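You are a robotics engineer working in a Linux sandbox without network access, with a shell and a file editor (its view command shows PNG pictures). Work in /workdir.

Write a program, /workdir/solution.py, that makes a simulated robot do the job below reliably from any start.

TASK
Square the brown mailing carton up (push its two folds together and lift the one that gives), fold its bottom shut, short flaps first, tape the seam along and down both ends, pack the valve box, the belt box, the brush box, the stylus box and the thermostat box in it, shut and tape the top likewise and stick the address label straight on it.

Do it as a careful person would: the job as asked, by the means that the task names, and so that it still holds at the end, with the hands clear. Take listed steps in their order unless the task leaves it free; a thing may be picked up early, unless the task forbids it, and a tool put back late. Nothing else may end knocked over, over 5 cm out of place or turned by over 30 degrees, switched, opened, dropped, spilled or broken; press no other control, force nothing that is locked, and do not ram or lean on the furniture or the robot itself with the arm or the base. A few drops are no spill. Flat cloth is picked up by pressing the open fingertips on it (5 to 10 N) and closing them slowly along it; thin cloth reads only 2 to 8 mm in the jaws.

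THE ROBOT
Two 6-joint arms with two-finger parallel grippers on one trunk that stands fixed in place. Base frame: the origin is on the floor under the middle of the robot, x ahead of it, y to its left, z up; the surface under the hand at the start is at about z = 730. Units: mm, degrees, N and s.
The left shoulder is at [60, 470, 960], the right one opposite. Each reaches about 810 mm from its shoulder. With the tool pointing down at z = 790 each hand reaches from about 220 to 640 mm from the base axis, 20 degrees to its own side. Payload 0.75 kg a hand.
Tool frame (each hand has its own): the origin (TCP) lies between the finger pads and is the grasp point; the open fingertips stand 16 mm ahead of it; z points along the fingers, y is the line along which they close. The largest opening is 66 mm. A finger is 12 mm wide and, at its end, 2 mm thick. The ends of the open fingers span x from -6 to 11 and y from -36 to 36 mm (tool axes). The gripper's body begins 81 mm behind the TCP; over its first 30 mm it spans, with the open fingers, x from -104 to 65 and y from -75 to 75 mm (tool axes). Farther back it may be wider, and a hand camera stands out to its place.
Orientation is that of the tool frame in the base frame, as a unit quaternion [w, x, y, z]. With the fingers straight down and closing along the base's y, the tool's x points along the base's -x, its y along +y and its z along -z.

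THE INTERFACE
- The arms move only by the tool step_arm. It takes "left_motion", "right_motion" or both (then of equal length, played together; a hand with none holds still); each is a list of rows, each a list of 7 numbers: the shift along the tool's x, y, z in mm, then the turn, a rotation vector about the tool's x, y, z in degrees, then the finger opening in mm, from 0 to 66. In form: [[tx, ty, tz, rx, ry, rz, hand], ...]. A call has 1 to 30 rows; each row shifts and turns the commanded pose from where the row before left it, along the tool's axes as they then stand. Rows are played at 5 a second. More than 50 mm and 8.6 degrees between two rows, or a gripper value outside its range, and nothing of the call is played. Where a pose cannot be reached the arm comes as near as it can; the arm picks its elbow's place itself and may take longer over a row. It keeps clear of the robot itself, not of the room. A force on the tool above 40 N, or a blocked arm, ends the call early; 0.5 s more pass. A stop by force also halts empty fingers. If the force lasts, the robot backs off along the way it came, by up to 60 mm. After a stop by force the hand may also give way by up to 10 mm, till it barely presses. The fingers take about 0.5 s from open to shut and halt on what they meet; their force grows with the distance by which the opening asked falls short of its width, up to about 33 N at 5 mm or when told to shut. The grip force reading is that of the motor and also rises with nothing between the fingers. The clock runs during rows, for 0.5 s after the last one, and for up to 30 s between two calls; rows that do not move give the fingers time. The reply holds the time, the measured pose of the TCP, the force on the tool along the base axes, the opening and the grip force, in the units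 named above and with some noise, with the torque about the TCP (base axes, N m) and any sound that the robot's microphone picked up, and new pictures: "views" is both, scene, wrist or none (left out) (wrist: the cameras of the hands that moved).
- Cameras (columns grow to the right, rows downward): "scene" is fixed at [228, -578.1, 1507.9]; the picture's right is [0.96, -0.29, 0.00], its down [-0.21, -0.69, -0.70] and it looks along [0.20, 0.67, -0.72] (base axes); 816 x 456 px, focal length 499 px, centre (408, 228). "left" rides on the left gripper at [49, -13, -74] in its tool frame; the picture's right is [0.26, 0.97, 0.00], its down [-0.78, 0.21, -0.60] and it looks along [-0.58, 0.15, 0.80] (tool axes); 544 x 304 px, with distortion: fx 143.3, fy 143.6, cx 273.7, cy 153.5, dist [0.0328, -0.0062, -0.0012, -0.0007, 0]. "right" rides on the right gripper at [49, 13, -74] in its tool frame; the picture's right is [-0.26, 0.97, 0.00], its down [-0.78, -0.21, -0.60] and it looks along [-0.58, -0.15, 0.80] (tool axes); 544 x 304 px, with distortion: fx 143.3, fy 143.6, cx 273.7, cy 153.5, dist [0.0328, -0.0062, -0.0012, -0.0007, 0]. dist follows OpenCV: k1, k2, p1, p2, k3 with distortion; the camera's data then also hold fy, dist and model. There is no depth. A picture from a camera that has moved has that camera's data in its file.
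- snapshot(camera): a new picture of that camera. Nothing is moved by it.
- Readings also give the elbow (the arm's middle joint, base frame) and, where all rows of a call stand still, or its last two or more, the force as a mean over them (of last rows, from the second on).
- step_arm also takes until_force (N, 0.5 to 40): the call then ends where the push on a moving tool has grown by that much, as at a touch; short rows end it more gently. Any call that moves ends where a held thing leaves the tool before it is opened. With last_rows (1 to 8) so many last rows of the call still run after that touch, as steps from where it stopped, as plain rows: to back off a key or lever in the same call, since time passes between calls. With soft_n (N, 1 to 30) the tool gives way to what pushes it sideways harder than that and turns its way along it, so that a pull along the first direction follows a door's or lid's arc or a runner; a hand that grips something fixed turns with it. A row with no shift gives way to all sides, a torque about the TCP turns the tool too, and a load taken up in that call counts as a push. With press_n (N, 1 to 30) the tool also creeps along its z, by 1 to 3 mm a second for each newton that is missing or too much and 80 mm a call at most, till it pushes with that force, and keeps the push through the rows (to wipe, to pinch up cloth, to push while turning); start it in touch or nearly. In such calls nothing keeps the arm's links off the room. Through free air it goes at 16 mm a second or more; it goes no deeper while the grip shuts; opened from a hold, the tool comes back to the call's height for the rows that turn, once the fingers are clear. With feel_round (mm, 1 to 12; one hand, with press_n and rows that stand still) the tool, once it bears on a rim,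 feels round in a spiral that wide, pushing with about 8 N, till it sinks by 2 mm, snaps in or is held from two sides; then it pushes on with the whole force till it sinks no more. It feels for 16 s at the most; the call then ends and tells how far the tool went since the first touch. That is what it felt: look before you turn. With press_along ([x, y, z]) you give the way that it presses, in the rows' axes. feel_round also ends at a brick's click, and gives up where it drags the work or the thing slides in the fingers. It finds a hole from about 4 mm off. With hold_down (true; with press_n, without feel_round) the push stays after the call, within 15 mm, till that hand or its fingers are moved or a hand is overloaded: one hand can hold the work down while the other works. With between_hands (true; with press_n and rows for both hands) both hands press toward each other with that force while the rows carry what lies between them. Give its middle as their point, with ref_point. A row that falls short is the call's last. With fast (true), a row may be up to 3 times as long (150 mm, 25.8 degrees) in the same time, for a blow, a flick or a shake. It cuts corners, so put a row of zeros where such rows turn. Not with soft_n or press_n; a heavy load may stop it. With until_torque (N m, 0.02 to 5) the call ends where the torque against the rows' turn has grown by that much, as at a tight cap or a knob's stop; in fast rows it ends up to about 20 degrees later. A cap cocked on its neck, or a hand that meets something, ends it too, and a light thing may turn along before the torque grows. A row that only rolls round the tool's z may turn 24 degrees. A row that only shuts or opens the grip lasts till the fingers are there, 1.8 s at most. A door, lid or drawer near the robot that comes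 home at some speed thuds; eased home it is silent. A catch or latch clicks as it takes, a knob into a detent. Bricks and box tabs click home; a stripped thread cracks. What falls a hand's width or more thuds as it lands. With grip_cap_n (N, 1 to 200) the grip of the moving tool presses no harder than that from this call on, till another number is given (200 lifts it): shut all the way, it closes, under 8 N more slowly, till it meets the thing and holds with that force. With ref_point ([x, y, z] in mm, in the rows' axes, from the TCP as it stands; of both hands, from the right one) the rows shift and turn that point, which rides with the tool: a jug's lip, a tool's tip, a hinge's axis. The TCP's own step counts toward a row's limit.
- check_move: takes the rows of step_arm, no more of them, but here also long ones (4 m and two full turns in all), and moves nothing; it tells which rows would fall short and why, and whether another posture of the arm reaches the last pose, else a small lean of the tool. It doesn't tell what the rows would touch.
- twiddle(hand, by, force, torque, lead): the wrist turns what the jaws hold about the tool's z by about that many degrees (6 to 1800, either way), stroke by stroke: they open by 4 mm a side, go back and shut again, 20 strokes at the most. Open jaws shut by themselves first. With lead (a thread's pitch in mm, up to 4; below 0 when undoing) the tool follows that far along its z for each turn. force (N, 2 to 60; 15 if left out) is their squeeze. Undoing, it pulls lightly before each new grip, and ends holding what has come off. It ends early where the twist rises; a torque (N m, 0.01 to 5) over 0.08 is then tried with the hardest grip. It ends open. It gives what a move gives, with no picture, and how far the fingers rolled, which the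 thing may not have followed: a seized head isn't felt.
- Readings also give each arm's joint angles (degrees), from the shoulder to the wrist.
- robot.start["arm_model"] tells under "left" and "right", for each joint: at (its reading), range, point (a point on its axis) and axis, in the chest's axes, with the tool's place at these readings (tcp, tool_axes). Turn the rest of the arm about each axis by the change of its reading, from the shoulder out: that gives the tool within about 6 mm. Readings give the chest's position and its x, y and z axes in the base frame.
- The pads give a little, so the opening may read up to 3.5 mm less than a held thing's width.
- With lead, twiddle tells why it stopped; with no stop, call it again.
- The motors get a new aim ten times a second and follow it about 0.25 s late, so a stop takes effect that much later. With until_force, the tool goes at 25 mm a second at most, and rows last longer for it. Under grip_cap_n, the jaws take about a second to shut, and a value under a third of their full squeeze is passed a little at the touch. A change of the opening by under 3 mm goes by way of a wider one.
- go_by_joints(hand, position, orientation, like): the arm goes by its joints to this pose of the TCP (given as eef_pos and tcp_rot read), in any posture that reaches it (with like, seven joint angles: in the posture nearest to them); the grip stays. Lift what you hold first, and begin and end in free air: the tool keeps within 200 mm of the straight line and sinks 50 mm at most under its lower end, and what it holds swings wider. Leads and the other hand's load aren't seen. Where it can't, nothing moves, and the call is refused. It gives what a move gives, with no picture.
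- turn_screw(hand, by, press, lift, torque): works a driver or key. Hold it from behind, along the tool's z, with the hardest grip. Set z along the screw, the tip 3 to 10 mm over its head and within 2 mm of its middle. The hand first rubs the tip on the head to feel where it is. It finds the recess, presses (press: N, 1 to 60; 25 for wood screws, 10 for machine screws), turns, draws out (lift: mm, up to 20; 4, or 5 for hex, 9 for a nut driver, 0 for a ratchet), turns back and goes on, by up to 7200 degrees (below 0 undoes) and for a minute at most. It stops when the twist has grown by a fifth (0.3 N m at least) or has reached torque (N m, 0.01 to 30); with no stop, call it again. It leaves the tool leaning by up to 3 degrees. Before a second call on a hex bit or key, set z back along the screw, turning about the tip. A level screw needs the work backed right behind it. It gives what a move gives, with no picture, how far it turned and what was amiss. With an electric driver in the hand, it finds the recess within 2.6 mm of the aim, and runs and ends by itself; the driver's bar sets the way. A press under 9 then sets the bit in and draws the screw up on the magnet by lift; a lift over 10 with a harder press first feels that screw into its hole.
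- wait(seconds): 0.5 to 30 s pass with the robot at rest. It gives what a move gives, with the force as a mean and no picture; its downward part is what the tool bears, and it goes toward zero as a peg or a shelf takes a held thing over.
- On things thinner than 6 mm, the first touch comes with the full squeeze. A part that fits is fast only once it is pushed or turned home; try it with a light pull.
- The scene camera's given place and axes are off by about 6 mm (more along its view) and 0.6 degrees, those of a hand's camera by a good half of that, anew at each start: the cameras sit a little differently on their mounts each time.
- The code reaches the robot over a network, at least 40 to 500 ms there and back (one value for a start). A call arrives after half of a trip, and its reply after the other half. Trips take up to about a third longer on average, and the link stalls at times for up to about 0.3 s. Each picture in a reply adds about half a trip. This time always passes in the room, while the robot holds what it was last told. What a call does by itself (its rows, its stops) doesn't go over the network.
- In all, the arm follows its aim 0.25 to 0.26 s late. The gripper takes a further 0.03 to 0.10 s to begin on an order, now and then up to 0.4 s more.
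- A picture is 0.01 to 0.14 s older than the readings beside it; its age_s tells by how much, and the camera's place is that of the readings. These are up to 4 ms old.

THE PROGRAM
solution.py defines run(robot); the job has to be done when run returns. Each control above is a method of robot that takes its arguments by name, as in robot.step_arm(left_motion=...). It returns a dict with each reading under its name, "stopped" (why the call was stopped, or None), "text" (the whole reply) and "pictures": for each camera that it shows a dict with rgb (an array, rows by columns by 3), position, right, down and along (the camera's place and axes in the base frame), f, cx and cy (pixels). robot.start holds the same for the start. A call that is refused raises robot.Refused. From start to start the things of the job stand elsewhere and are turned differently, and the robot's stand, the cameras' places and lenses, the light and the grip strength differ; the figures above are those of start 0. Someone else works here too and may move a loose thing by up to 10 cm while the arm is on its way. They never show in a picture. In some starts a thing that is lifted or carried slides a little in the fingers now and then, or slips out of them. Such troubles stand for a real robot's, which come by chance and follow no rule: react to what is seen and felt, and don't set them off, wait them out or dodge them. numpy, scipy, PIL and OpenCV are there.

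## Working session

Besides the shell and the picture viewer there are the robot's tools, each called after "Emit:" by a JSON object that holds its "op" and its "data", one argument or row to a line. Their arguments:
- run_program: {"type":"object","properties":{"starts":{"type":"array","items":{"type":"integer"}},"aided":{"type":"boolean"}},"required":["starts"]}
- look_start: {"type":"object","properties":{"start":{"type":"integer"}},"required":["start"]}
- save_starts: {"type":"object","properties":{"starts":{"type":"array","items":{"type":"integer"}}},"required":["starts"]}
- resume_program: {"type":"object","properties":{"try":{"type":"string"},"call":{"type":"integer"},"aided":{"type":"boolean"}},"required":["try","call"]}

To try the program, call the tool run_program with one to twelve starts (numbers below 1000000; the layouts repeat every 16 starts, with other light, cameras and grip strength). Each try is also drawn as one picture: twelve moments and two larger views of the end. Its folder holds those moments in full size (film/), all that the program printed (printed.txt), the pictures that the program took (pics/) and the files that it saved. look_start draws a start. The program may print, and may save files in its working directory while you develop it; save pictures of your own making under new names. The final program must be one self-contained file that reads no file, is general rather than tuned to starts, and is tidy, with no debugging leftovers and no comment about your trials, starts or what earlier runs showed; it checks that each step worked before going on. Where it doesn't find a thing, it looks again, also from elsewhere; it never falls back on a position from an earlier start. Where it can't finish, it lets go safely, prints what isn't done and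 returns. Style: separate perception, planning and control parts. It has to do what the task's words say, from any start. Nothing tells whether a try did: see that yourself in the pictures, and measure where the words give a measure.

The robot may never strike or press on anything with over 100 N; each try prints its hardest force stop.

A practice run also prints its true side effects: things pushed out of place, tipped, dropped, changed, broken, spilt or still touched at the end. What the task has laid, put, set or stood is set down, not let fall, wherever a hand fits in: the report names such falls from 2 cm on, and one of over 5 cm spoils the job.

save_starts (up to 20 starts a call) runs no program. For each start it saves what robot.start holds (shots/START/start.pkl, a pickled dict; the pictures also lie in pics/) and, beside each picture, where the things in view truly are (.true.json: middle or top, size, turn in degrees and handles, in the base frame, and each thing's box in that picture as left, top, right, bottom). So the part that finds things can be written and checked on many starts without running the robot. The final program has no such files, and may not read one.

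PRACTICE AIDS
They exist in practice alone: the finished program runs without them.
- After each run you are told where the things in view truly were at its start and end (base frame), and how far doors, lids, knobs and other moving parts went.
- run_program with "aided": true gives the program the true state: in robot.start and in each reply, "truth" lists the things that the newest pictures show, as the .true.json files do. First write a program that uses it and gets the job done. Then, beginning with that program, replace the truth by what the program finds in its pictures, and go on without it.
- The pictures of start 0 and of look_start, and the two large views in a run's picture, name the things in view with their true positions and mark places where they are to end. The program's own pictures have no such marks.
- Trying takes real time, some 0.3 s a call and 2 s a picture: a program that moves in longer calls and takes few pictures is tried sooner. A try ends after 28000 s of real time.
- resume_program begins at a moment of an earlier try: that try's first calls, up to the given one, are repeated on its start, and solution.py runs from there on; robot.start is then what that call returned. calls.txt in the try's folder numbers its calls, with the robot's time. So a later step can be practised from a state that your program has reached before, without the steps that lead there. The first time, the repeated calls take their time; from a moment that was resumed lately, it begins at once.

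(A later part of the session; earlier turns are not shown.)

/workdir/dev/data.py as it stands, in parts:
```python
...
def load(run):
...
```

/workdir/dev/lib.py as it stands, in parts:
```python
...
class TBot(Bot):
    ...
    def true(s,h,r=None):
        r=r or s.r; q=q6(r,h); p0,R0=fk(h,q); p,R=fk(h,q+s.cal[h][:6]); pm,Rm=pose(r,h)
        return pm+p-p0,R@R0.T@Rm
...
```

View /workdir/start0/pics/000_scene.png

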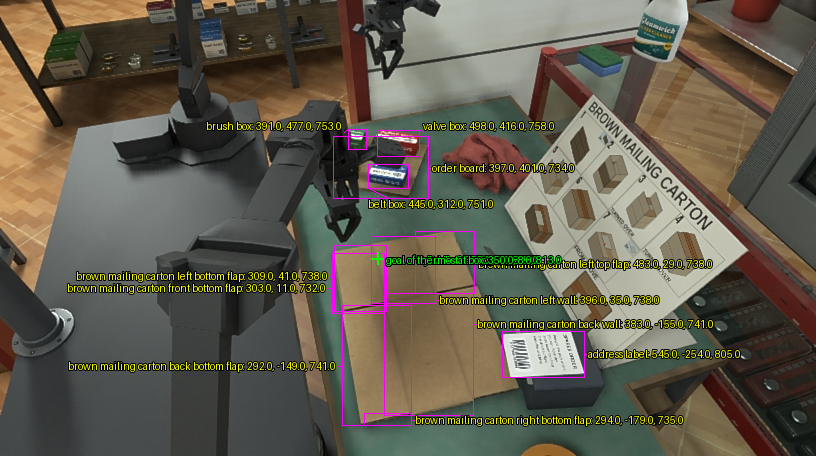

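```bash
cd /workdir; python3 - <<'E'
import json,glob
n=0
for f in sorted(glob.glob('shots/*/pics/*.true.json')):
    d=json.load(open(f))
    for t in d['things']:
        if 'gun' in t['name'] or 'tape' in t['name']:
            print(f,t); n+=1
    if n>5: break
E
cat dev/gv.py dev/tp.py dev/pics.py dev/gunlog.py; ls runs/072_start24 runs/072_start24/pics | head -80; grep -n "STEP 6" -A60 runs/072_start24/dev.txt | cut -c1-220 | head -90
```

```text
"""gv.py RUNPREFIX..: true roller (u,v,z,lean) at each roll mark beside the believed v"""
import sys; sys.path.insert(0,'/workdir/dev')
from full import *
import re
for d in sorted(sum((glob.glob(f'/workdir/runs/{a}*') for a in sys.argv[1:]),[])):
    try: L=pickle.load(open(d+'/log.pkl','rb'))
    except Exception: continue
    T={}; R={}
    for r in L:
        now={t['name']:t for t in r.get('truth',[])}; T.update(now)
        if 'red tape gun' in now and 'brown mailing carton' in T and T['brown mailing carton']['centre'][2]>750:
            p,f=true_carton(T); rim=p.shifted(0,0,182 if T['brown mailing carton']['centre'][2]>830 else 103)
            t=now['red tape gun']; dd=rim.R.T@(V(*t['handles'][0])-V(*t['centre'])); c=rim.local(V(*t['centre']))
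            Ln=np.degrees(np.arctan2(-dd[0],dd[2]))-10.6; co,s=cos_sin(Ln); R[r['n']]=(c[0]+141*s-48*co,c[1]-1.5*dd[1],c[2]-141*co-48*s,Ln)
    o=[]
    for l in open(d+'/dev.txt'):
        m=re.match(r'\s*(\d+) -- \((.*?)\) (\S+) (\S+) (\S+) \[.*?\] (\S+) (.*) \[.*\] ?(\S*)',l)
        if m:
            n=int(m[1]); k=R.get(n)
            if k: o.append('%.0f,%.0f,%.0f/%.0f'%k+''.join(w[0] for w in m[7].split(', ') if w!='None').upper())
        if o and ('taped' in l or 'Trouble' in l): print(d[-11:].replace('_start',' '),n,l.strip()[:14],'\n  ',*o); o=[]
"""tp.py RUNPREFIX..: compact table of the tape passes"""
import sys,glob,re
for d in sorted(sum((glob.glob(f'/workdir/runs/{a}*') for a in sys.argv[1:]),[])):
    o=[]; g=''
    for l in open(d+'/dev.txt'):
        m=re.match(r'\s*(\d+) see GUN \((.*?),(.*?),(.*?)\).*true \((.*?),(.*?),(.*?)\)',l)
        if m: v=list(map(float,m.groups())); g=f'gun {v[1]-v[4]:.0f},{v[2]-v[5]:.0f},{v[3]-v[6]:.0f}'
        m=re.match(r'\s*(\d+) -- \((.*?)\) (\S+) (\S+) (\S+) \[.*?\] (\S+) (.*) \[.*\] ?(\S*)',l)
        if m: o.append(f"{m[3]},{m[4]},{m[5]}:{float(m[6])-21.5:.1f}/{m[8]}"+''.join(w[0] for w in m[7].split(', ') if w!='None').upper()); n=m[1]
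        if o and ('taped' in l or 'Trouble' in l): print(d[-11:].replace('_start',' '),n,g,l.strip()[:20],'\n  ',*o); o=[]
"""pics.py scale cols RUN:n[,n..] ... : raw pictures from logs; n may carry a crop x0,y0,x1,y1 after @"""
import sys,glob,pickle,cv2,numpy as np; sys.path.insert(0,'/workdir/dev')
s=float(sys.argv[1]); cols=int(sys.argv[2]); ims=[]
for a in sys.argv[3:]:
    a,*crop=a.split('@'); run,ns=a.split(':'); L={r['n']:r for r in pickle.load(open(glob.glob(f'/workdir/runs/{run}/log.pkl')[0],'rb'))}
    for n in map(int,ns.split(',')):
        for c,p in L[n].get('pictures',{}).items():
            i=p['rgb'][...,::-1]
            if crop: x0,y0,x1,y1=map(int,crop[0].split(',')); i=i[y0:y1,x0:x1]
            i=cv2.resize(i,None,fx=s,fy=s,interpolation=cv2.INTER_CUBIC if s>1 else cv2.INTER_AREA); cv2.putText(i,f'{run[-7:]} {n} {c}',(2,12),0,.45,(0,255,255),1); ims.append(i)
h=max(i.shape[0] for i in ims); w=max(i.shape[1] for i in ims); ims=[np.pad(i,((0,h-i.shape[0]),(0,w-i.shape[1]),(0,0))) for i in ims]
while len(ims)%cols: ims.append(ims[0]*0)
cv2.imwrite('/workdir/viz/m.png',np.vstack([np.hstack(ims[i:i+cols]) for i in range(0,len(ims),cols)]))
import sys; sys.path.insert(0,'/workdir/dev')
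from full import *
def show(run,a=0,b=9999):
    L=pickle.load(open(glob.glob(f'/workdir/runs/{run}/log.pkl')[0],'rb')); T={}
    for r in L:
        now={t['name']:t for t in r.get('truth',[])}; T.update(now)
        if a<=r['n']<=b and r.get('call')=='step_arm' and 'red tape gun' in now and 'brown mailing carton' in T:
            p,f=true_carton(T); rim=p.shifted(0,0,182 if T['brown mailing carton']['centre'][2]>830 else 103)
            t=now['red tape gun']; d=rim.R.T@(V(*t['handles'][0])-V(*t['centre'])); c=rim.local(V(*t['centre']))
            Ln=np.degrees(np.arctan2(-d[0],d[2]))-10.6; co,s=cos_sin(Ln); ro=V(c[0]+141*s-48*co,c[1]-1.5*d[1],c[2]-141*co-48*s)
            if ro[2]<120 and abs(ro[1])<150: print(r['n'],ro.round().astype(int),'lean %.0f side %.0f yaw %.0f'%(Ln,np.degrees(d[1]/np.linalg.norm(d)),t['yaw']-p.yaw),r['right_grip_width'],fmt(p),r.get('heard',''))
if __name__=='__main__': show(sys.argv[1],*map(int,sys.argv[2:]))
runs/072_start24:
calls.txt
ck_0.pkl
ck_1.pkl
ck_2.pkl
ck_3.pkl
ck_4.pkl
ck_5.pkl
ck_6.pkl
ck_6_232.pkl
ck_6_311.pkl
ck_6_391.pkl
dev.txt
film
film.png
log.pkl
o039.jpg
o043.jpg
o052.jpg
o056.jpg
o065.jpg
o071.jpg
o088.jpg
o101.jpg
o111.jpg
o122.jpg
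o138.jpg
o152.jpg
o158.jpg
o161.jpg
o165.jpg
o217.jpg
o221.jpg
o225.jpg
o239.jpg
o242.jpg
o246.jpg
o296.jpg
o300.jpg
o304.jpg
o318.jpg
o321.jpg
o325.jpg
o376.jpg
o380.jpg
o384.jpg
o396.jpg
o399.jpg
o402.jpg
o452.jpg
o456.jpg
o460.jpg
pics
printed.txt
solution.py

runs/072_start24/pics:
000_left.json
000_left.png
000_right.json
000_right.png
000_scene.json
000_scene.png
006_left.json
006_left.png
007_right.json
007_right.png
011_left.json
011_left.png
012_right.json
012_right.png
016_left.json
016_left.png
017_right.json
017_right.png
022_left.json
022_left.png
023_right.json
023_right.png
027_left.json
35:STEP 6 tape the bottom call 138 t=318
36-  152 carton (374,-31,-56.1) 3 51 66 0.80 219 guess (372,-27,-58.0) true (378,-26,-56.0) 2 96 94 53 53
37-  155 -- held l dp [ 5. -1.  1.] F [ 1. -4. 14.] 64.8 r dp [ 0. -0.  0.] F [1. 2. 2.] 0.0
38-  158 carton (376,-31,-56.7) 0 90 64 0.67 95 guess (374,-31,-56.1) true (378,-26,-56.0) 2 96 94 90 90
39-  161 see GUN (460,-440,16.5) 0.69 73 guess (464,-439,16.6) true (471,-435,17.0)
40-  165 see GUN (463,-440,16.8) 0.86 63 guess (460,-440,16.5) true (471,-435,17.0)
41-  181 -- (126, -46, -14, -8.5) 97 -9 -37 [0. 0. 0.] 24.5 None [ 2.  -2.6 -7.2] 0.78 20.6
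42-  182 -- (126, -22, -14, -9) 93 -8 -15 [0.  2.3 0. ] 25.0 None [  1.5  -3.8 -11. ] 0.68 20.9
43-  183 -- (126, -3, -14, -9) 93 -4 5 [0.  3.8 0. ] 25.1 None [  3.4  -4.4 -10.5] 0.61 21.1
44-  184 -- (126, 22, -12, -1.5) 119 -2 24 [0.  3.4 0. ] 21.6 None [ 0.3  0.1 -9.4] 0.08 21.0
45-  185 -- (100, 20, -2, -1.5) 94 -4 23 [0.  1.4 0. ] 21.6 None [ 1.  -0.5 -8.6] 0.08 21.2
46-  186 -- (60, 12, 4, -1.5, 9) 59 4 21 [ 0.  -0.1  0. ] 21.6 rip, rip [-1.2 -5.2  7. ] 0.07 20.4
47-  187 -- (26, 12, 2, -1.5, 9) 26 5 21 [ 0.  -2.5  0. ] 21.6 rip [-1.6 -4.7  7.9] 0.12 20.5
48-  190 -- (-30, 12, 6, -1, 10) -27 4 21 [ 0.  -4.3  0. ] 21.6 rip, rip [-0.9 -5.3  8.5] 0.00 21.1
49-  191 -- (-64, 12, 14, 0, 10) -56 6 21 [ 0.  -5.3  0. ] 21.6 rip [-1.6 -5.9  7.8] 0.43 20.7
50-  192 -- (-94, 12, 35, 0, 7) -96 3 15 [ 0.  -6.7  0. ] 21.6 rip [-2.  -7.9  2.6] 0.62 20.5
51-  193 -- (-129, -10, 57, 0, 2.5) -129 3 -10 [ 0.  -6.3  0. ] 21.6 rip [  0.  -11.6  -2.8] 0.05 21.6
52-  194 -- (-128, -7, 58, 8, 3) -103 12 0 [ 0.  -5.5  0. ] 24.6 rip [-1.8 -9.6 -3.2] 0.40 21.0
53-  195 -- (-128, -28, 58, 9.5, 5) -97 8 -26 [  0.  -10.1   0. ] 25.3 None [-3.1 -9.7 -3. ] 0.38 20.6
54-  196 -- (-127, -48, 56, 10.5, 5) -94 7 -36 [  0.  -12.4   0. ] 25.8 None [-4.8 -8.2 -1.4] 0.14 20.8
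55-  197 -- (-127, -48, 56, 10.5, 5) -96 7 -43 [  0.  -14.5  -7. ] 25.8 None [-2.8  5.4  1. ] 0.11 20.7
56-  217 carton (372,-30,-56.2) 3 90 90 0.97 142 guess (375,-31,-56.5) true (378,-25,-56.0) 2 95 94 90 90
57-   taped 0.00
58-  221 carton (373,-30,-56.2) 3 90 90 0.98 167 guess (375,-31,-56.5) true (378,-25,-56.0) 2 95 94 90 90
59-   taped 0.00
60-  225 carton (372,-29,-56.9) 3 90 90 0.98 141 guess (375,-31,-56.5) true (378,-25,-56.0) 2 95 94 90 90
61-   taped 0.00
62-Trouble with "tape the bottom": the tape does not cover the seam and its ends
63-   at ['tape:195'] call 225
64-   bB=90 fB=90 lB=95 rB=94 rT=0 bW=92 lW=88 rW=88
65:STEP 6 tape the bottom call 232 t=514
66-  236 -- held l dp [-0.  1.  1.] F [ 1.  1. 17.] 65.2 r dp [-0. -0.  0.] F [-1. -1.  0.] 0.0
67-  239 carton (377,-32,-57.9) -1 90 71 0.61 87 guess (372,-29,-56.9) true (379,-27,-56.0) 2 95 94 90 90
68-  242 see GUN (478,-441,15.5) 0.71 72 guess (460,-440,16.5) true (487,-435,16.0)
69-  246 see GUN (479,-441,15.9) 0.84 62 guess (478,-441,15.5) true (487,-435,16.0)
70-  261 -- (126, -46, -14, -8.5) 95 -10 -41 [0. 0. 0.] 25.1 None [ 5.4 -1.8 -7.1] 0.76 21.1
71-  262 -- (126, -22, -14, -9) 90 -8 -16 [0.  3.3 0. ] 25.1 None [  2.4  -4.7 -11. ] 0.66 21.4
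72-  263 -- (126, -3, -14, -9) 89 -6 2 [0.  4.9 0. ] 25.2 None [  2.3  -4.5 -10.9] 0.65 21.4
73-  264 -- (126, 22, -12, -1.5) 117 -1 22 [0.  5.4 0. ] 21.7 None [  0.4   0.1 -10.6] 0.09 20.4
74-  265 -- (100, 20, -2, -1.5) 88 -6 23 [0. 3. 0.] 21.7 None [-2.4 -1.8 -6.4] 0.05 21.2
75-  266 -- (60, 12, 4, -1.5, 9) 58 7 20 [0.  2.6 0. ] 21.7 rip, rip [-1.  -4.6 10.8] 0.09 20.9
76-  267 -- (26, 12, 2, -1.5, 9) 22 3 20 [ 0.  -1.3  0. ] 21.7 rip [ 0.4 -4.   9.6] 0.18 21.2
77-  270 -- (-30, 12, 6, -1, 10) -30 3 20 [ 0.  -2.2  0. ] 21.7 rip, rip [ 0.2 -4.3 10.5] 0.03 20.9
78-  271 -- (-64, 12, 14, 0, 10) -60 5 19 [ 0.  -2.3  0. ] 22.4 rip [ 0.8 -5.4 10.4] 0.58 20.8
79-  272 -- (-94, 12, 35, 0, 7) -97 -3 7 [ 0.  -3.4  0. ] 22.9 rip [-1.8 -8.1  1.2] 0.61 20.7
80-  273 -- (-129, -10, 57, 0, 2.5) -132 1 -17 [0.  0.5 0. ] 22.2 None [ -2.5 -11.5  -2.2] 0.18 20.5
81-  274 -- (-128, -7, 58, 8, 3) -105 10 -6 [0.  2.6 0. ] 24.3 None [-2.7 -9.1 -2. ] 0.41 21.0
82-  275 -- (-128, -28, 58, 9.5, 5) -99 10 -30 [ 0.  -1.1  0. ] 25.2 None [ -3.6 -10.   -1.7] 0.36 20.8
83-  276 -- (-127, -48, 56, 10.5, 5) -96 9 -44 [ 0. -5.  0.] 25.3 None [-4.6 -6.7 -1.2] 0.06 20.8
84-  296 carton (373,-32,-56.2) 3 90 90 0.99 142 guess (375,-31,-57.6) true (379,-27,-56.0) 2 95 94 90 90
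85-   taped 0.00
86-  300 carton (374,-31,-56.4) 3 90 86 0.96 163 guess (375,-31,-57.6) true (379,-27,-56.0) 2 95 94 90 90
87-   taped 0.00
88-  304 carton (373,-31,-56.5) 3 90 90 0.99 146 guess (375,-31,-57.6) true (379,-27,-56.0) 2 95 94 90 90
89-   taped 0.00
90-Trouble with "tape the bottom": the tape does not cover the seam and its ends
91-   at ['tape:195'] call 304
92-   bB=90 fB=90 lB=95 rB=94 rT=0 bW=92 lW=88 rW=88
93:STEP 6 tape the bottom call 311 t=678
94-  315 -- held l dp [1. 3. 1.] F [ 1. -0. 18.] 65.6 r dp [ 0. -0.  0.] F [-0. -0. -1.] 0.0
95-  318 carton (378,-33,-58.1) -1 90 60 0.62 92 guess (373,-31,-56.5) true (380,-28,-56.0) 2 95 94 90 90
96-  321 see GUN (492,-434,14.6) 0.77 81 guess (478,-441,15.5) true (500,-429,15.0)
97-  325 see GUN (490,-435,14.5) 0.80 63 guess (492,-434,14.6) true (500,-429,15.0)
98-  341 -- (126, -46, -14, -8.5) 95 -10 -38 [0. 0. 0.] 24.9 None [ 6.5 -1.6 -9.6] 0.76 21.2
99-  342 -- (126, -22, -14, -9) 91 -8 -13 [0.  3.2 0. ] 25.0 None [  2.7  -4.1 -10.8] 0.67 20.7
100-  343 -- (126, -3, -14, -9) 90 -6 5 [0.  4.8 0. ] 25.4 None [  2.9  -3.1 -10.5] 0.68 21.0
101-  344 -- (126, 22, -12, -1.5) 114 -1 23 [0.  5.3 0. ] 21.8 None [  2.1   0.5 -10.6] 0.02 17.9
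102-  345 -- (100, 20, -2, -1.5) 90 -6 22 [0.  2.8 0. ] 21.8 None [ 0.2 -0.7 -8.5] 0.10 18.5
103-  346 -- (60, 12, 4, -1.5, 9) 56 4 20 [0.  2.4 0. ] 21.8 rip, rip [-0.8 -4.8  7.9] 0.06 18.4
104-  347 -- (26, 12, 2, -1.5, 9) 23 1 20 [ 0.  -0.1  0. ] 21.8 rip [-0.9 -3.9  8. ] 0.13 17.6
105-  350 -- (-30, 12, 6, -1, 10) -31 4 20 [ 0. -0.  0.] 21.8 rip, rip [-1.4 -6.2  8.2] 0.05 18.1
106-  351 -- (-64, 12, 14, 0, 10) -59 4 20 [ 0.  -0.6  0. ] 21.9 rip [-0.6 -4.3  8.5] 0.48 18.7
107-  352 -- (-94, 12, 35, 0, 7) -98 -2 11 [ 0. -1.  0.] 22.5 rip [-1.3 -8.3  1. ] 0.58 20.0
108-  353 -- (-129, -10, 57, 0, 2.5) -132 2 -12 [0.  2.3 0. ] 21.7 None [ -1.5 -11.9  -2. ] 0.00 17.8
109-  354 -- (-128, -7, 58, 8, 3) -106 14 -1 [0.  3.4 0. ] 24.2 None [ -2.5 -10.4  -2.5] 0.33 21.0
110-  355 -- (-128, -28, 58, 9.5, 5) -100 9 -26 [ 0.  -2.6  0. ] 24.8 None [-3.1 -9.7 -2.2] 0.35 20.9
111-  356 -- (-127, -48, 56, 10.5, 5) -96 9 -42 [ 0.  -5.8  0. ] 25.2 None [-4.  -9.9 -2.2] 0.25 21.0
112-  376 carton (374,-32,-56.3) 3 90 90 0.99 142 guess (377,-33,-57.6) true (380,-28,-56.0) 2 95 94 90 90
113-   taped 0.00
114-  380 carton (375,-33,-56.2) 3 90 90 0.95 166 guess (377,-33,-57.6) true (380,-28,-56.0) 2 95 94 90 90
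115-   taped 0.00
116-  384 carton (375,-32,-56.6) 3 90 90 0.98 151 guess (377,-33,-57.6) true (380,-28,-56.0) 2 95 94 90 90
117-   taped 0.00
118-Trouble with "tape the bottom": the tape does not cover the seam and its ends
119-   at ['tape:195'] call 384
120-   bB=90 fB=90 lB=95 rB=94 lT=0 bW=92 lW=88 rW=88
121:STEP 6 tape the bottom call 391 t=845
122-  393 -- held l dp [-3.  3.  1.] F [-3.  4. 19.] 65.3 r dp [ 0. -0.  0.] F [-0.  0. -1.] 0.0
123-  396 carton (379,-34,-58.4) -1 90 60 0.58 84 guess (375,-32,-56.6) true (380,-29,-56.0) 2 95 94 90 90
124-  399 see GUN (506,-429,12.6) 0.79 81 guess (492,-434,14.6) true (512,-425,14.0)
```

```bash
cd /workdir/dev; python3 - <<'E'
import pickle,glob
L=pickle.load(open('/workdir/runs/072_start24/log.pkl','rb'))
for r in L:
    for t in r.get('truth',[]):
        if 'gun' in t['name'] and r['n'] in (161,165): print(r['n'],t)
print([ (r['n'],list(r['pictures'])) for r in L if r.get('pictures') and 150<r['n']<230])
E
python3 pics.py 2 2 072_start24:161,165; grep -n "GUN = " -B3 -A12 ../src/c1_vision.py
```

```text
165 {'name': 'red tape gun', 'centre': [471.0, -435.0, 759.0], 'size': [307.0, 125.0, 58.0], 'yaw': 17.0, 'tilt': 0, 'foot_top_z': [730.0, 788.0], 'handles': [[387.0, -479.0, 759.0]]}
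[(151, ['left']), (152, ['right']), (158, ['right']), (161, ['right']), (165, ['right']), (175, ['right']), (203, ['right']), (216, ['left']), (217, ['right']), (220, ['left']), (221, ['right']), (224, ['left']), (225, ['right']), (226, ['scene'])]
```

View /workdir/viz/m.png

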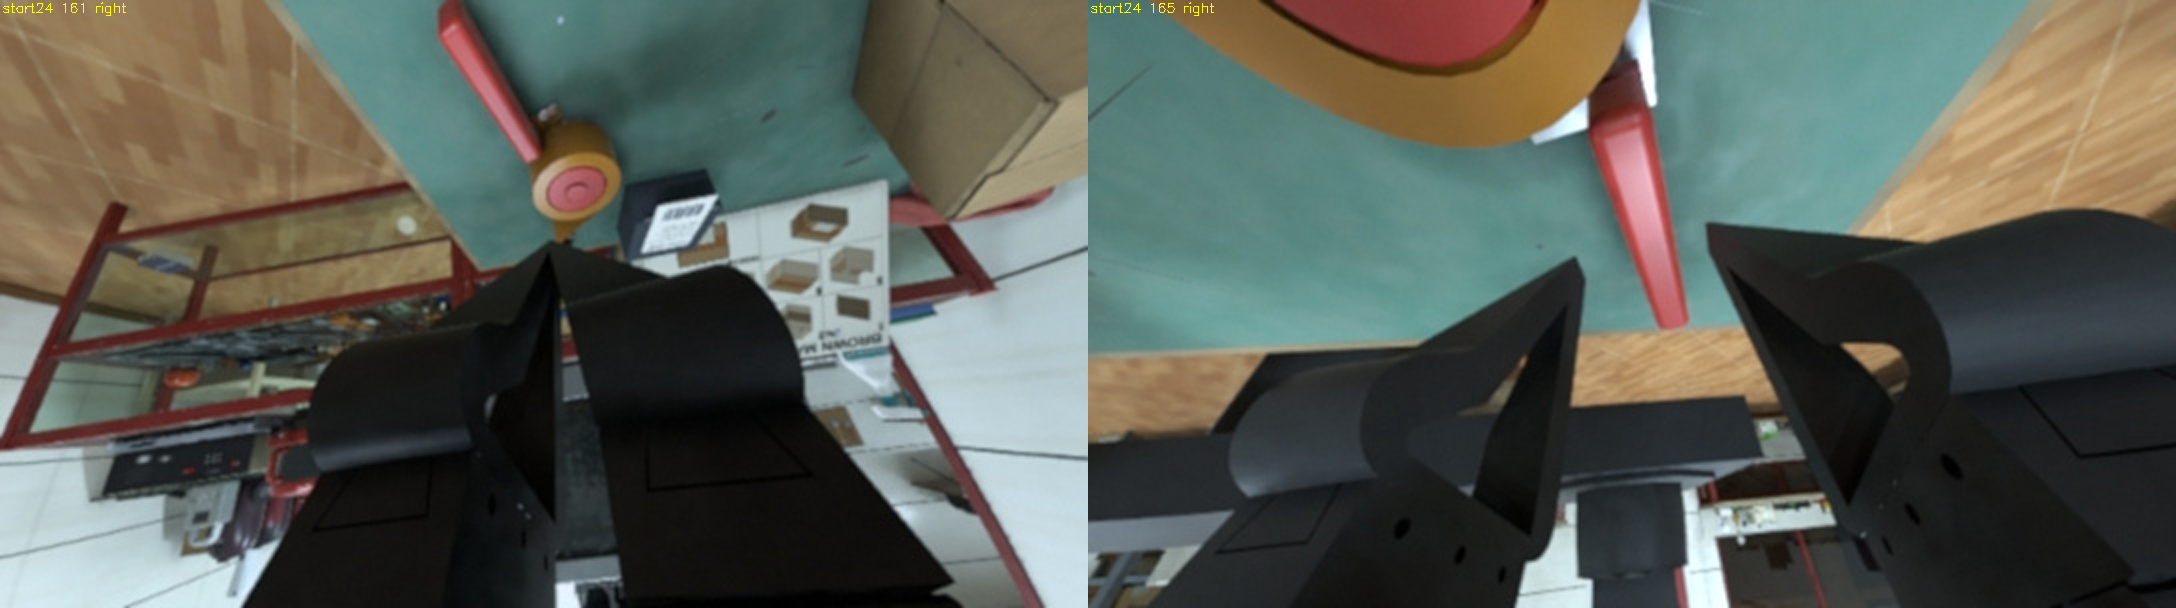

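```bash
cd /workdir/dev; python3 gv.py 071 | cut -c1-330 | head -60; python3 tp.py 071 | cut -c1-330 | head -44; for s in 18 24 25 28 29 30 31 33; do grep -m1 -- "-- (126" ../runs/071_start$s/dev.txt; done; python3 - <<'E'
import pickle,glob
for s in (18,24,25,28,29,30,31,33):
    L=pickle.load(open(f'/workdir/runs/071_start{s}/log.pkl','rb'))
    v=[r['right_gripper_force'] for r in L if 21<r.get('right_grip_width',0)<26]
    print(s,sorted(v)[len(v)//2])
E
```

```text
071 18 172 taped 0.00 
   127,1,-60/-5 129,-0,-39/-4R 128,2,-19/-4R 117,10,13/-9 94,8,15/-3 56,10,14/2RR 24,9,15/1R -29,3,14/5RR -53,-2,14/14R -82,-4,15/37R -130,-5,-17/50R -126,-1,-24/46 -125,-6,-54/45 -126,-5,-76/45
071 18 246 taped 0.00 
   127,1,-56/-6 128,-0,-32/-5 127,2,-14/-5 122,3,18/-9 95,-0,20/-3 62,7,14/4RR 28,9,15/2R -24,11,14/6RR -53,14,15/14R -79,13,15/35 -127,-7,-20/51RR -123,3,-30/45S -125,-2,-57/44 -128,-3,-77/44
071 24 183 Trouble with " 
   128,6,-62/-3 130,6,-41/-2 127,6,-22/-3 123,11,8/-6 89,11,15/-3R 58,5,14/3RR 24,3,14/2R -28,2,14/6RR -43,0,14/18R -68,-1,15/42R -106,7,16/61R -109,4,16/62 -161,-2,-42/45 -166,3,-42/46 -176,4,-45/45 -182,5,-45/45
071 24 248 Trouble with " 
   128,3,-58/-3 129,1,-41/-2 128,4,-21/-2 116,9,12/-8 90,9,14/-3 58,8,14/4RR 21,3,14/1R -33,-3,14/5RR -51,-5,14/17R -75,-6,14/41R -140,5,-28/48RR -148,6,-32/48 -155,7,-33/48 -164,8,-35/48 -169,6,-36/49 -179,8,-39/48
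071 24 314 taped 0.00 
   128,5,-61/-2 127,3,-41/-2 127,8,-23/-2 117,11,12/-7 87,8,15/-3 56,5,15/3RR 25,0,13/2R -29,-0,14/6RR -48,-0,14/18R -72,-4,16/42R -143,-1,-18/49RR -125,8,-27/47 -125,1,-60/45 -129,2,-83/45
071 24 391 Trouble with " 
   129,17,-62/-2 129,19,-40/-1 130,19,-22/-1R 114,21,14/-8 88,16,15/-3 55,10,15/3RR 23,5,13/2R -32,4,14/5RR -49,1,14/17R -77,-2,14/40R -141,-1,-30/48R -149,2,-33/47 -156,1,-34/48 -165,4,-37/47 -173,-0,-36/48 -180,2,-39/48
071 25 225 taped 1.00 
   129,6,-61/-4 130,3,-42/-3R 129,6,-23/-4R 114,9,14/-9 91,9,14/-2 55,6,15/3RR 22,5,14/2R -33,4,14/6RR -54,2,14/16R -83,1,15/38R -133,1,-23/52R -125,4,-22/51R -124,4,-51/50R -124,5,-76/49
071 25 479 taped 1.00 
   127,4,-59/-5R 126,2,-39/-4SR 128,3,-21/-3R 119,5,12/-8 89,7,15/-3 58,-4,14/3RR 24,-6,14/1R -30,-5,14/6RR -52,-6,14/16R -83,-10,15/38R -130,-6,-22/51R -127,-8,-27/48R -127,-15,-57/47RSR -126,-18,-78/47S
071 28 201 taped 1.00 
   129,-1,-64/-5 130,-0,-41/-5R 128,4,-21/-5R 124,12,8/-7 95,12,14/-3 61,11,14/3RR 28,8,14/1R -28,-0,13/5RR -49,-2,14/15R -82,-4,15/37R -109,-2,14/59R -114,-2,15/60 -151,-8,-34/48 -123,1,-42/47R -124,-2,-64/45 -124,-1,-82/47
071 28 428 taped 0.00 
   127,-5,-61/-4R 128,-6,-41/-3RSR 128,-2,-22/-3R 122,9,9/-7 93,7,15/-2R 58,5,14/3R 25,-5,14/1R -33,-5,14/5RR -52,-6,14/15R -82,-10,14/37R -130,-6,-19/51R -127,-9,-27/47 -126,-12,-56/47 -126,-12,-79/47S
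071 28 502 taped 1.00 
   127,0,-57/-5R 128,4,-37/-4SR 127,9,-17/-5R 123,14,14/-8 94,11,16/-3 61,11,14/4RR 26,4,14/1R -29,3,14/5RR -56,-0,14/14R -88,-1,15/35R -126,1,-15/52R -126,1,-23/48R -127,-3,-55/46R -124,-3,-77/47SR
071 29 189 taped 1.00 
   129,8,-56/-5R 131,4,-37/-4R 128,7,-16/-5R 117,6,15/-9 92,7,16/-3 57,11,14/3RR 23,13,14/1R -30,11,14/6RR -59,12,15/14R -92,14,14/34R -132,6,-17/51R -124,7,-17/50R -123,9,-45/50R -124,7,-69/49
071 29 460 taped 1.00 
   127,3,-54/-6RSR 128,6,-31/-5SR 126,9,-12/-6R 115,9,20/-9 94,6,18/-3 59,9,15/3RR 26,12,14/1R -27,8,14/6RR -58,5,15/14R -92,5,15/34R -125,3,-13/52R -125,2,-11/52R -125,1,-46/49R -125,-0,-67/49SR
071 30 204 taped 1.00 
   127,-1,-60/-6 126,-1,-37/-5R 127,2,-20/-5 117,8,14/-9 95,7,14/-2 60,7,14/4RR 29,4,13/2R -28,3,14/6RR -56,2,14/15R -88,1,15/35R -127,0,-15/53R -125,3,-17/50R -126,1,-51/48R -124,-1,-74/49
071 30 459 taped 1.00 
   127,5,-61/-4R 126,3,-42/-4SR 129,6,-25/-3R 122,9,6/-6 121,6,9/2R 83,4,15/-2 56,-1,13/3RR 21,-4,14/1R -34,-4,14/5RR -53,-5,14/16R -80,-5,15/39R -135,-6,-27/51R -127,1,-25/50R -127,2,-52/48RSR -127,0,-82/48R
071 31 244 taped 0.00 
   128,-7,-57/-4 129,-5,-37/-3 129,-4,-17/-3R 115,2,16/-9 93,3,14/-2 60,8,14/4RR 28,7,14/2R -28,8,14/6RR -57,5,14/15R -82,-2,15/38R -133,2,-22/50 -124,8,-25/47 -123,3,-56/46 -126,5,-80/45
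071 31 316 taped 0.00 
   127,-5,-55/-4 128,-6,-37/-4R 129,-5,-18/-3R 114,5,16/-9 92,4,14/-3 57,8,15/3RR 24,8,15/2R -34,7,14/5RR -58,2,15/14R -82,-1,15/38R -134,4,-21/50 -125,7,-26/48 -126,4,-58/46 -126,3,-81/46
071 31 389 taped 0.43 
   127,-2,-59/-4 126,-3,-36/-3R 126,-3,-18/-3 110,6,16/-10 86,3,15/-4 53,7,14/2RR 23,8,14/2R -34,1,14/5RR -57,-1,14/15R -84,-2,15/38R -134,2,-21/50R -127,7,-26/47R -124,5,-55/47 -123,6,-78/46
071 31 462 taped 0.43 
   128,3,-56/-4 129,2,-37/-3R 127,3,-17/-3 113,8,18/-9R 89,5,15/-3 53,9,14/3RR 19,7,14/1R -38,7,14/5RR -61,2,15/14R -89,0,14/37R -138,1,-24/49R -126,7,-22/48 -126,3,-54/47 -126,4,-79/47
071 18 172 gun -7,3,1 taped 0.00 
   98,-6,-46:2.6/0.85 94,-7,-24:2.7/0.85R 94,-5,-4:3.0/0.73R 116,-3,20:0.5/0.04 92,-4,21:0.2/0.08 59,4,19:0.3/0.08RR 26,3,19:0.4/0.10R -28,4,18:0.4/0.06RR -56,5,17:0.4/0.41R -94,1,11:0.8/0.80R -129,0,-14:0.2/0.05R -103,8,-0:2.4/0.55 -101,3,-30:2.4/0.43 -101,5,-51:2.4/0.29
071 18 246 gun -11,2,0 taped 0.00 
   100,-5,-46:2.3/0.83 97,-7,-22:2.4/0.75 96,-4,-4:2.3/0.82 118,-4,21:0.4/0.05 93,-5,22:0.4/0.05 60,2,16:0.4/0.05RR 27,2,16:0.4/0.10R -27,3,15:0.4/0.03RR -55,6,15:0.4/0.36R -88,4,13:0.4/0.74 -130,-2,-16:0.3/0.08RR -102,8,-2:2.8/0.51S -101,5,-28:3.0/0.45 -104,4,-48:3.1/0.07
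071 24 183 gun -10,-6,-0 Trouble with "tape t 
   95,-8,-46:2.7/0.83 92,-6,-24:3.2/0.86 90,-6,-4:3.4/0.81 114,-5,19:0.9/0.15 89,-5,23:0.2/0.05R 58,5,20:0.2/0.03RR 25,3,20:0.2/0.11R -27,5,21:0.2/0.07RR -57,3,19:1.1/0.57R -95,-4,4:2.4/0.71R -127,7,-1:1.7/0.76R -132,5,-3:2.0/0.83 -148,-3,-22:1.5/0.06 -155,2,-24:1.5/0.04 -163,3,-25:1.5/0.06 -170,4,-27:1.5/0.04
071 24 248 gun -10,-7,-1 Trouble with "tape t 
   96,-4,-44:3.1/0.83 92,-8,-24:3.3/0.82 92,-4,-4:3.3/0.71 116,-4,21:0.5/0.03 91,-5,22:0.5/0.09 59,6,21:0.5/0.01RR 24,3,20:0.5/0.15R -31,4,20:0.5/0.11RR -58,4,19:1.1/0.53R -99,-4,4:2.0/0.74R -133,3,-16:1.1/0.07RR -140,3,-20:1.1/0.03 -149,3,-22:1.1/0.08 -157,3,-23:1.1/0.04 -163,4,-25:1.1/0.08 -173,5,-27:1.1/0.05
071 24 314 gun -10,-6,-1 taped 0.00 
   96,-5,-45:2.9/0.82 93,-8,-24:3.3/0.82 93,-6,-5:3.3/0.81 117,-4,21:0.6/0.09 89,-5,23:0.3/0.05 60,4,21:0.3/0.06RR 26,3,21:0.3/0.11R -28,5,21:0.3/0.14RR -59,6,20:1.0/0.61R -97,-4,5:1.8/0.68R -136,3,-8:0.6/0.05RR -105,11,-4:2.4/0.54 -100,4,-32:3.0/0.29 -102,4,-53:3.0/0.08
071 24 391 gun -9,-5,-0 Trouble with "tape t 
   97,-7,-47:2.9/0.82 93,-5,-22:3.6/0.73 90,-6,-4:3.8/0.81R 117,-3,22:0.1/0.07 91,-6,22:0.1/0.11 59,4,20:0.1/0.04RR 27,3,20:0.1/0.13R -28,3,21:0.1/0.08RR -57,5,20:0.6/0.57R -97,-2,6:1.6/0.81R -133,0,-17:1.2/0.03R -140,3,-19:1.2/0.05 -148,3,-21:1.2/0.04 -156,4,-23:1.2/0.05 -165,4,-24:1.2/0.06 -173,4,-26:1.2/0.05
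071 25 225 gun -10,-4,-1 taped 1.00 
   102,-6,-47:2.2/1.10 96,-8,-26:2.9/1.04R 96,-6,-6:2.8/0.98R 113,-4,21:0.4/0.02 89,-4,21:0.4/0.06 56,4,20:0.4/0.03RR 23,2,19:0.4/0.07R -32,3,20:0.4/0.16RR -57,5,19:0.4/0.67R -94,0,11:0.7/1.02R -134,-2,-20:0.1/0.08R -113,5,-7:1.5/0.68R -111,5,-33:1.3/0.57R -109,4,-56:1.3/0.60
071 25 479 gun -10,-5,-2 taped 1.00 
   102,-5,-43:1.9/1.08R 97,-7,-21:2.3/0.83SR 96,-7,-3:2.6/0.83R 118,-4,22:0.1/0.04 90,-4,24:0.1/0.08 59,5,21:0.1/0.04RR 27,3,21:0.1/0.09R -28,4,21:0.1/0.11RR -57,7,21:0.1/0.64R -96,-2,10:0.8/0.97R -131,-3,-18:0.2/0.13R -106,7,-3:2.3/0.70R -104,5,-32:2.3/0.56RSR -103,4,-54:2.1/0.38S
071 28 201 gun -10,1,-1 taped 1.00 
   99,-8,-47:1.9/0.94 97,-7,-22:2.5/0.85R 97,-3,-3:2.5/0.86R 114,-5,21:0.7/0.08 91,-4,25:0.2/0.10 58,3,23:0.2/0.02RR 27,3,23:0.2/0.08R -28,3,22:0.2/0.08RR -54,3,21:0.2/0.62R -95,-2,10:0.6/0.95R -124,6,2:1.2/0.99R -133,5,-3:1.9/0.71 -146,-1,-24:0.6/0.04 -106,6,-18:2.3/0.74R -103,3,-38:2.3/0.60 -104,5,-57:2.3/0.16
071 28 428 gun -10,1,-0 taped 0.00 
   100,-8,-45:2.5/0.99R 97,-9,-24:2.4/0.89RSR 96,-5,-3:2.8/0.88R 117,-4,21:0.3/0.11 91,-4,25:0.2/0.06R 59,7,23:0.2/0.02R 26,3,22:0.2/0.11R -30,5,22:0.2/0.09RR -58,5,21:0.2/0.50R -94,0,11:0.8/0.91R -131,-3,-16:0.2/0.04R -106,7,-4:2.1/0.61 -104,5,-33:2.2/0.53 -104,5,-55:2.2/0.34S
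071 28 502 gun -6,1,-0 taped 1.00 
   100,-8,-46:2.3/0.94R 97,-7,-24:2.3/0.82SR 96,-4,-4:2.4/0.73R 117,-3,20:0.3/0.07 90,-7,21:0.3/0.07 58,6,18:0.3/0.01RR 25,1,18:0.3/0.09R -29,4,18:0.3/0.05RR -58,5,18:0.3/0.49R -95,1,15:0.2/0.88R -130,1,-14:0.4/0.06R -112,5,-4:1.9/0.74R -108,2,-32:2.2/0.51R -107,3,-55:2.2/0.52SR
071 29 189 gun -7,2,-0 taped 1.00 
   103,-5,-46:2.2/1.16R 99,-8,-27:2.3/1.08R 99,-5,-6:2.4/1.08R 113,-6,19:0.2/0.07 89,-6,19:0.1/0.04 57,2,16:0.1/0.04RR 23,3,16:0.1/0.09R -31,2,16:0.1/0.06RR -61,5,16:0.1/0.42R -97,6,14:0.2/0.85R -135,-2,-16:0.1/0.10R -114,4,-3:1.4/0.71R -113,4,-31:1.1/0.54R -113,4,-54:1.1/0.51
071 29 460 gun -6,3,1 taped 1.00 
   104,-7,-46:1.5/1.15RSR 101,-9,-21:1.6/1.13SR 100,-5,-1:2.3/1.14R 112,-5,25:0.0/0.03 90,-5,21:0.1/0.03 57,1,17:0.1/0.04RR 25,3,17:0.1/0.11R -29,3,17:0.1/0.02RR -60,5,17:0.1/0.28R -97,4,15:0.1/0.84R -130,2,-13:0.1/0.06R -120,3,-1:0.9/0.80R -115,4,-29:1.4/0.58R -114,4,-52:1.4/0.63SR
071 30 204 gun -6,-7,-2 taped 1.00 
   105,-6,-47:1.9/1.01 100,-8,-23:2.1/0.92R 101,-4,-5:2.1/0.99 117,-6,20:0.1/0.05 93,-6,22:0.3/0.09 61,5,20:0.3/0.02RR 28,4,20:0.3/0.11R -27,4,20:0.3/0.06RR -57,4,19:0.3/0.36R -94,3,14:0.5/0.87R -129,1,-14:-0.2/0.04R -110,6,-1:1.5/0.74R -108,2,-31:1.6/0.56R -108,2,-56:1.6/0.58
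071 30 459 gun -7,-6,-2 taped 1.00 
   102,-6,-45:2.2/1.09R 97,-8,-23:2.3/0.83SR 97,-5,-7:2.4/0.78R 115,-2,19:0.8/0.02 111,-2,21:0.9/0.80R 85,-7,26:0.5/0.12 58,5,23:0.3/0.03RR 24,2,23:0.3/0.12R -30,3,23:0.3/0.09RR -57,5,22:0.3/0.73R -96,-5,8:1.1/0.93R -134,-6,-22:0.1/0.12R -110,5,-6:1.5/0.61R -110,7,-33:1.5/0.55RSR -106,4,-60:2.0/0.57R
071 31 244 gun -3,1,-1 taped 0.00 
   99,-6,-45:2.5/0.82 96,-7,-23:3.0/0.76 95,-5,-3:3.1/0.78R 116,-5,20:0.1/0.03 91,-6,20:0.1/0.08 59,4,19:0.1/0.01RR 28,4,19:0.1/0.03R -29,4,18:0.1/0.05RR -58,5,18:0.1/0.46R -95,0,10:1.0/0.82R -131,0,-16:0.4/0.16 -105,9,-1:3.0/0.55 -103,5,-31:2.5/0.42 -102,5,-53:2.5/0.36
071 31 316 gun -4,0,-1 taped 0.00 
   98,-5,-43:2.8/0.84 96,-6,-23:2.9/0.79R 93,-7,-4:3.2/0.78R 115,-4,21:0.1/0.01 91,-5,19:-0.1/0.04 59,3,18:-0.1/0.03RR 28,3,18:-0.1/0.02R -30,3,18:-0.1/0.10RR -57,5,17:-0.1/0.51R -95,0,9:1.3/0.89R -130,1,-15:0.3/0.09 -104,8,-3:2.1/0.57 -101,4,-32:2.4/0.38 -102,5,-55:2.4/0.29
071 31 389 gun -3,-2,-2 taped 0.43 
   96,-5,-45:3.1/0.82 92,-7,-21:3.4/0.85R 91,-6,-2:3.3/0.65 112,-3,22:0.3/0.01 88,-5,21:0.3/0.03 57,3,20:0.3/0.02RR 25,3,19:0.3/0.09R -30,3,19:0.3/0.07RR -59,3,19:0.3/0.58R -96,-1,10:1.1/0.87R -132,0,-17:0.5/0.13R -105,8,-3:2.2/0.56R -103,5,-32:2.3/0.39 -102,5,-53:2.3/0.32
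071 31 462 gun -1,-3,-2 taped 0.43 
   98,-5,-43:2.6/0.82 93,-6,-21:3.3/0.76R 92,-5,-1:3.5/0.77 112,-3,23:0.3/0.00R 88,-7,21:0.3/0.05 55,2,19:0.3/0.01RR 22,2,19:0.3/0.04R -36,2,19:0.3/0.02RR -63,5,18:0.3/0.42R -99,0,10:0.9/0.86R -134,0,-17:0.6/0.15R -108,8,-3:1.7/0.53 -106,3,-33:2.1/0.32 -105,4,-56:2.2/0.38
  157 -- (126, -51, -8, -8) 98 -6 -46 [0. 0. 0.] 24.1 None [ 6.6 -1.3 -5.5] 0.85 25.8
  166 -- (126, -51, -8, -8) 95 -8 -46 [0. 0. 0.] 24.2 None [ 6.6 -1.2 -1.9] 0.83 20.8
  210 -- (126, -51, -8, -8) 102 -6 -47 [0. 0. 0.] 23.7 None [ 8.9 -1.6 -5.8] 1.10 33.1
  184 -- (126, -51, -8, -8) 99 -8 -47 [0. 0. 0.] 23.4 None [ 9.9 -0.2 -7. ] 0.94 28.3
  174 -- (126, -51, -8, -8) 103 -5 -46 [0. 0. 0.] 23.7 rip [ 7.8 -3.3 -4. ] 1.16 33.4
  189 -- (126, -51, -8, -8) 105 -6 -47 [0. 0. 0.] 23.4 None [ 7.5 -2.7 -3.2] 1.01 29.4
  229 -- (126, -51, -8, -8) 99 -6 -45 [0. 0. 0.] 24.0 None [ 4.4 -3.8 -2.8] 0.82 22.9
18 26.0
24 21.0
25 33.1
28 27.9
29 33.0
30 30.0
31 22.9Traceback (most recent call last):
  File "<stdin>", line 5, in <module>
IndexError: list index out of range
```

```bash
cd /workdir/dev; cat data.py; sed -n 1,40p exp.py | cut -c1-260; cat tchk.py; grep -n "GUN\b" -A6 ../src/c1_vision.py | head -40
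```

```text
import sys; sys.path.insert(0,'/workdir/dev')
from exp import *
def load(run):
    L=pickle.load(open(glob.glob(f'/workdir/runs/{run}/log.pkl')[0],'rb')); views=[]; T={}; last=None
    for r in L:
        if 'left_eef_pos' in r: last=r
        for t in r.get('truth',[]): T.setdefault(t['name'],t)
        for c,p in r.get('pictures',{}).items():
            v=View(c,p,last); v.n=r['n']; v.raw=p['rgb']; v.truth={t['name']:t for t in r.get('truth',[])}; views.append(v)
    for c in RIG_SPREAD:
        vs=[v for v in views if v.camera==c]
        if vs:
            k=colour_cast(vs[:8])
            for v in vs: v.cast=k
    return views,T
def flat_truth(T):
    d=V(*T['brown mailing carton back wall']['pivot']); t=T.get('brown mailing carton') or T['brown mailing carton inside']
    return Place(V(*(d-190*heading(t['yaw']))[:2],730),t['yaw'])
def draw(v,things,window=2,scale=1):
    im=v.raw[...,::-1].copy(); im[(v.clear==0)]//=2; im[(v.clear==0),0]+=40
    im=cv2.resize(im,None,fx=scale,fy=scale,interpolation=cv2.INTER_CUBIC)
    for s,p in things.items():
        l,px,n,f=edges(v,s,p,window)
        for u,ok in zip(v.project(p.origin+l@p.R.T),f): cv2.circle(im,tuple(int(round(x)) for x in (u+.5)*scale-.5),1,(255,255,0) if ok else (0,0,255),-1)
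    return im
def sheet(ims,cols=3,scale=1,out='/workdir/viz/m.png'):
    h,w=ims[0].shape[:2]; ims=[cv2.resize(i,(int(w*scale),int(h*scale)),interpolation=cv2.INTER_AREA) for i in ims]
    while len(ims)%cols: ims.append(ims[0]*0)
    cv2.imwrite(out,np.vstack([np.hstack(ims[i:i+cols]) for i in range(0,len(ims),cols)]))
"""Development harness: loads the parts in src/ and adds logging, checkpoints and truth printing."""
import glob, pickle, copy, os, traceback
for _f in sorted(glob.glob('/workdir/src/*.py')): exec(compile(open(_f).read(),_f,'exec'))
np.set_printoptions(precision=1, suppress=True, linewidth=200)
V=vec
CAL={0:{'left':V(1.1,.3,-.8,-2.6,1.9,-.2, 0,-.2,0,-.1,-1.1,2.2),'right':V(.4,.7,-.7,-.6,.4,-1.1, 0,.4,0,.7,.6,-1.4)},
     3:{'left':V(2.2,-.2,-.2,-5.1,1.2,-1.5, .2,.2,0,-3.5,2.3,1.2),'right':V(-1,.1,-.2,2.8,1.5,-.2, .2,0,0,-.6,.2,-2.4)}}
def unjpg(b): return cv2.imdecode(np.frombuffer(b,np.uint8),1)[...,::-1].copy()
class Jpg:
    def __init__(s,rgb): s.b=cv2.imencode('.jpg',np.ascontiguousarray(rgb[...,::-1]),[cv2.IMWRITE_JPEG_QUALITY,95,cv2.IMWRITE_JPEG_SAMPLING_FACTOR,cv2.IMWRITE_JPEG_SAMPLING_FACTOR_444])[1].tobytes()
    def __reduce__(s): return unjpg,(s.b,)
class Tap:
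    """Counts and logs the calls."""
    def __init__(s,robot,n=0): s.robot=robot; s.n=n; s.start=robot.start; s.Refused=robot.Refused; s.log=[dict(robot.start,n=n)]; s.truth={}; s.see(robot.start)
    def see(s,r):
        s.now=r.get('truth',[])
        for t in s.now: s.truth[t['name']]=t
    def __getattr__(s,k):
        f=getattr(s.robot,k)
        def g(**kw):
            r=f(**kw); s.n+=1; s.log.append(dict(r,n=s.n,call=k,kw=kw,pictures={c:dict(p,rgb=Jpg(p['rgb'])) for c,p in r.get('pictures',{}).items()})); s.see(r); return r
        return g
class Dev(Body):
    def __init__(s,robot,cal=None,state=None):
        Body.__init__(s,Tap(robot))
        if state:
            d=pickle.load(open(glob.glob(f'/workdir/runs/{state[0]}*/ck_{state[1]}.pkl')[0],'rb'))
            s.arms,s.robot.n,s.reply,s.mem=d['arms'],d['n'],d['reply'],d['mem']
        else:
            s.mem={}
            for h in SIDE:
                if cal is not None: s.arms[h].offset=CAL[cal][h][:6]
                s.anchor(h)
    def ck(s,name):
        pickle.dump(dict(arms=s.arms,n=s.robot.n,reply={k:v for k,v in s.reply.items() if k!='pictures'},mem=s.mem),open(f'ck_{name}.pkl','wb')); print('checkpoint',name,'call',s.robot.n)
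    def pic(s,c,name=''):
        r=s.robot.snapshot(camera=c); cv2.imwrite(f'v{s.robot.n:03d}_{c}{name}.png',r['pictures'][c]['rgb'][...,::-1]); return r
    def show(s,*hands,tag=''):
        o=[]
        for h in hands:
from dry3 import *
def run1(s,verbose):
    W=world(s); j=Job.__new__(Job); b=Rec3(); b.job=j; b.tag='tape'
    j.body,j.eyes,j.room=b,FakeEyes(),Room(dict(W)); j.moves=m=Moves(b,j.room)
    c=j.room.choose(TAPING); o=[]
    for rimz in 103,182:
        j.expect(c,dict(rim=rimz,skew=0,left=90,right=90,near=90,far=90)); m.hold_shut(j.rim); m.take_gun(W[GUN],lambda:W[GUN]); b.log=[]; m.tape(j.rim)
        B=j.room.blocks(); recs=[rec['right'] for tag,where,swing,rec,carton in b.log if rec['right'][2]]
        P=np.vstack([r[0].reshape(-1,3) for r in recs]); Wr=np.array([chain('right',q)[0][3] for r in recs for q in r[1]]); re=np.linalg.norm(Wr-shoulder('right'),axis=1)
        o+=[rimz,'slab %.0f'%distance(P,*B[0]).min(),'feeder %.0f'%min(distance(P,*B[i]).min() for i in (4,5)),'other %.0f'%min(distance(P,*B[i]).min() for i in (1,2,3,8)),'reach %.0f'%re.max(),c.local(Wr[re.argmax()]).round()]
        if verbose and rimz==103:
            L=c.local(P)
            for z in 60,80,100,120:
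                Q=L[(L[:,2]<z)&(L[:,2]>z-20)]; print(z,Q[ConvexHull(Q[:,:2]).vertices].round().tolist())
        m.put_gun_back()
    print(s,c.origin[:2].round(),round(c.yaw),*o)
for k,s in enumerate(map(int,sys.argv[1:])): run1(s,k==0)
```

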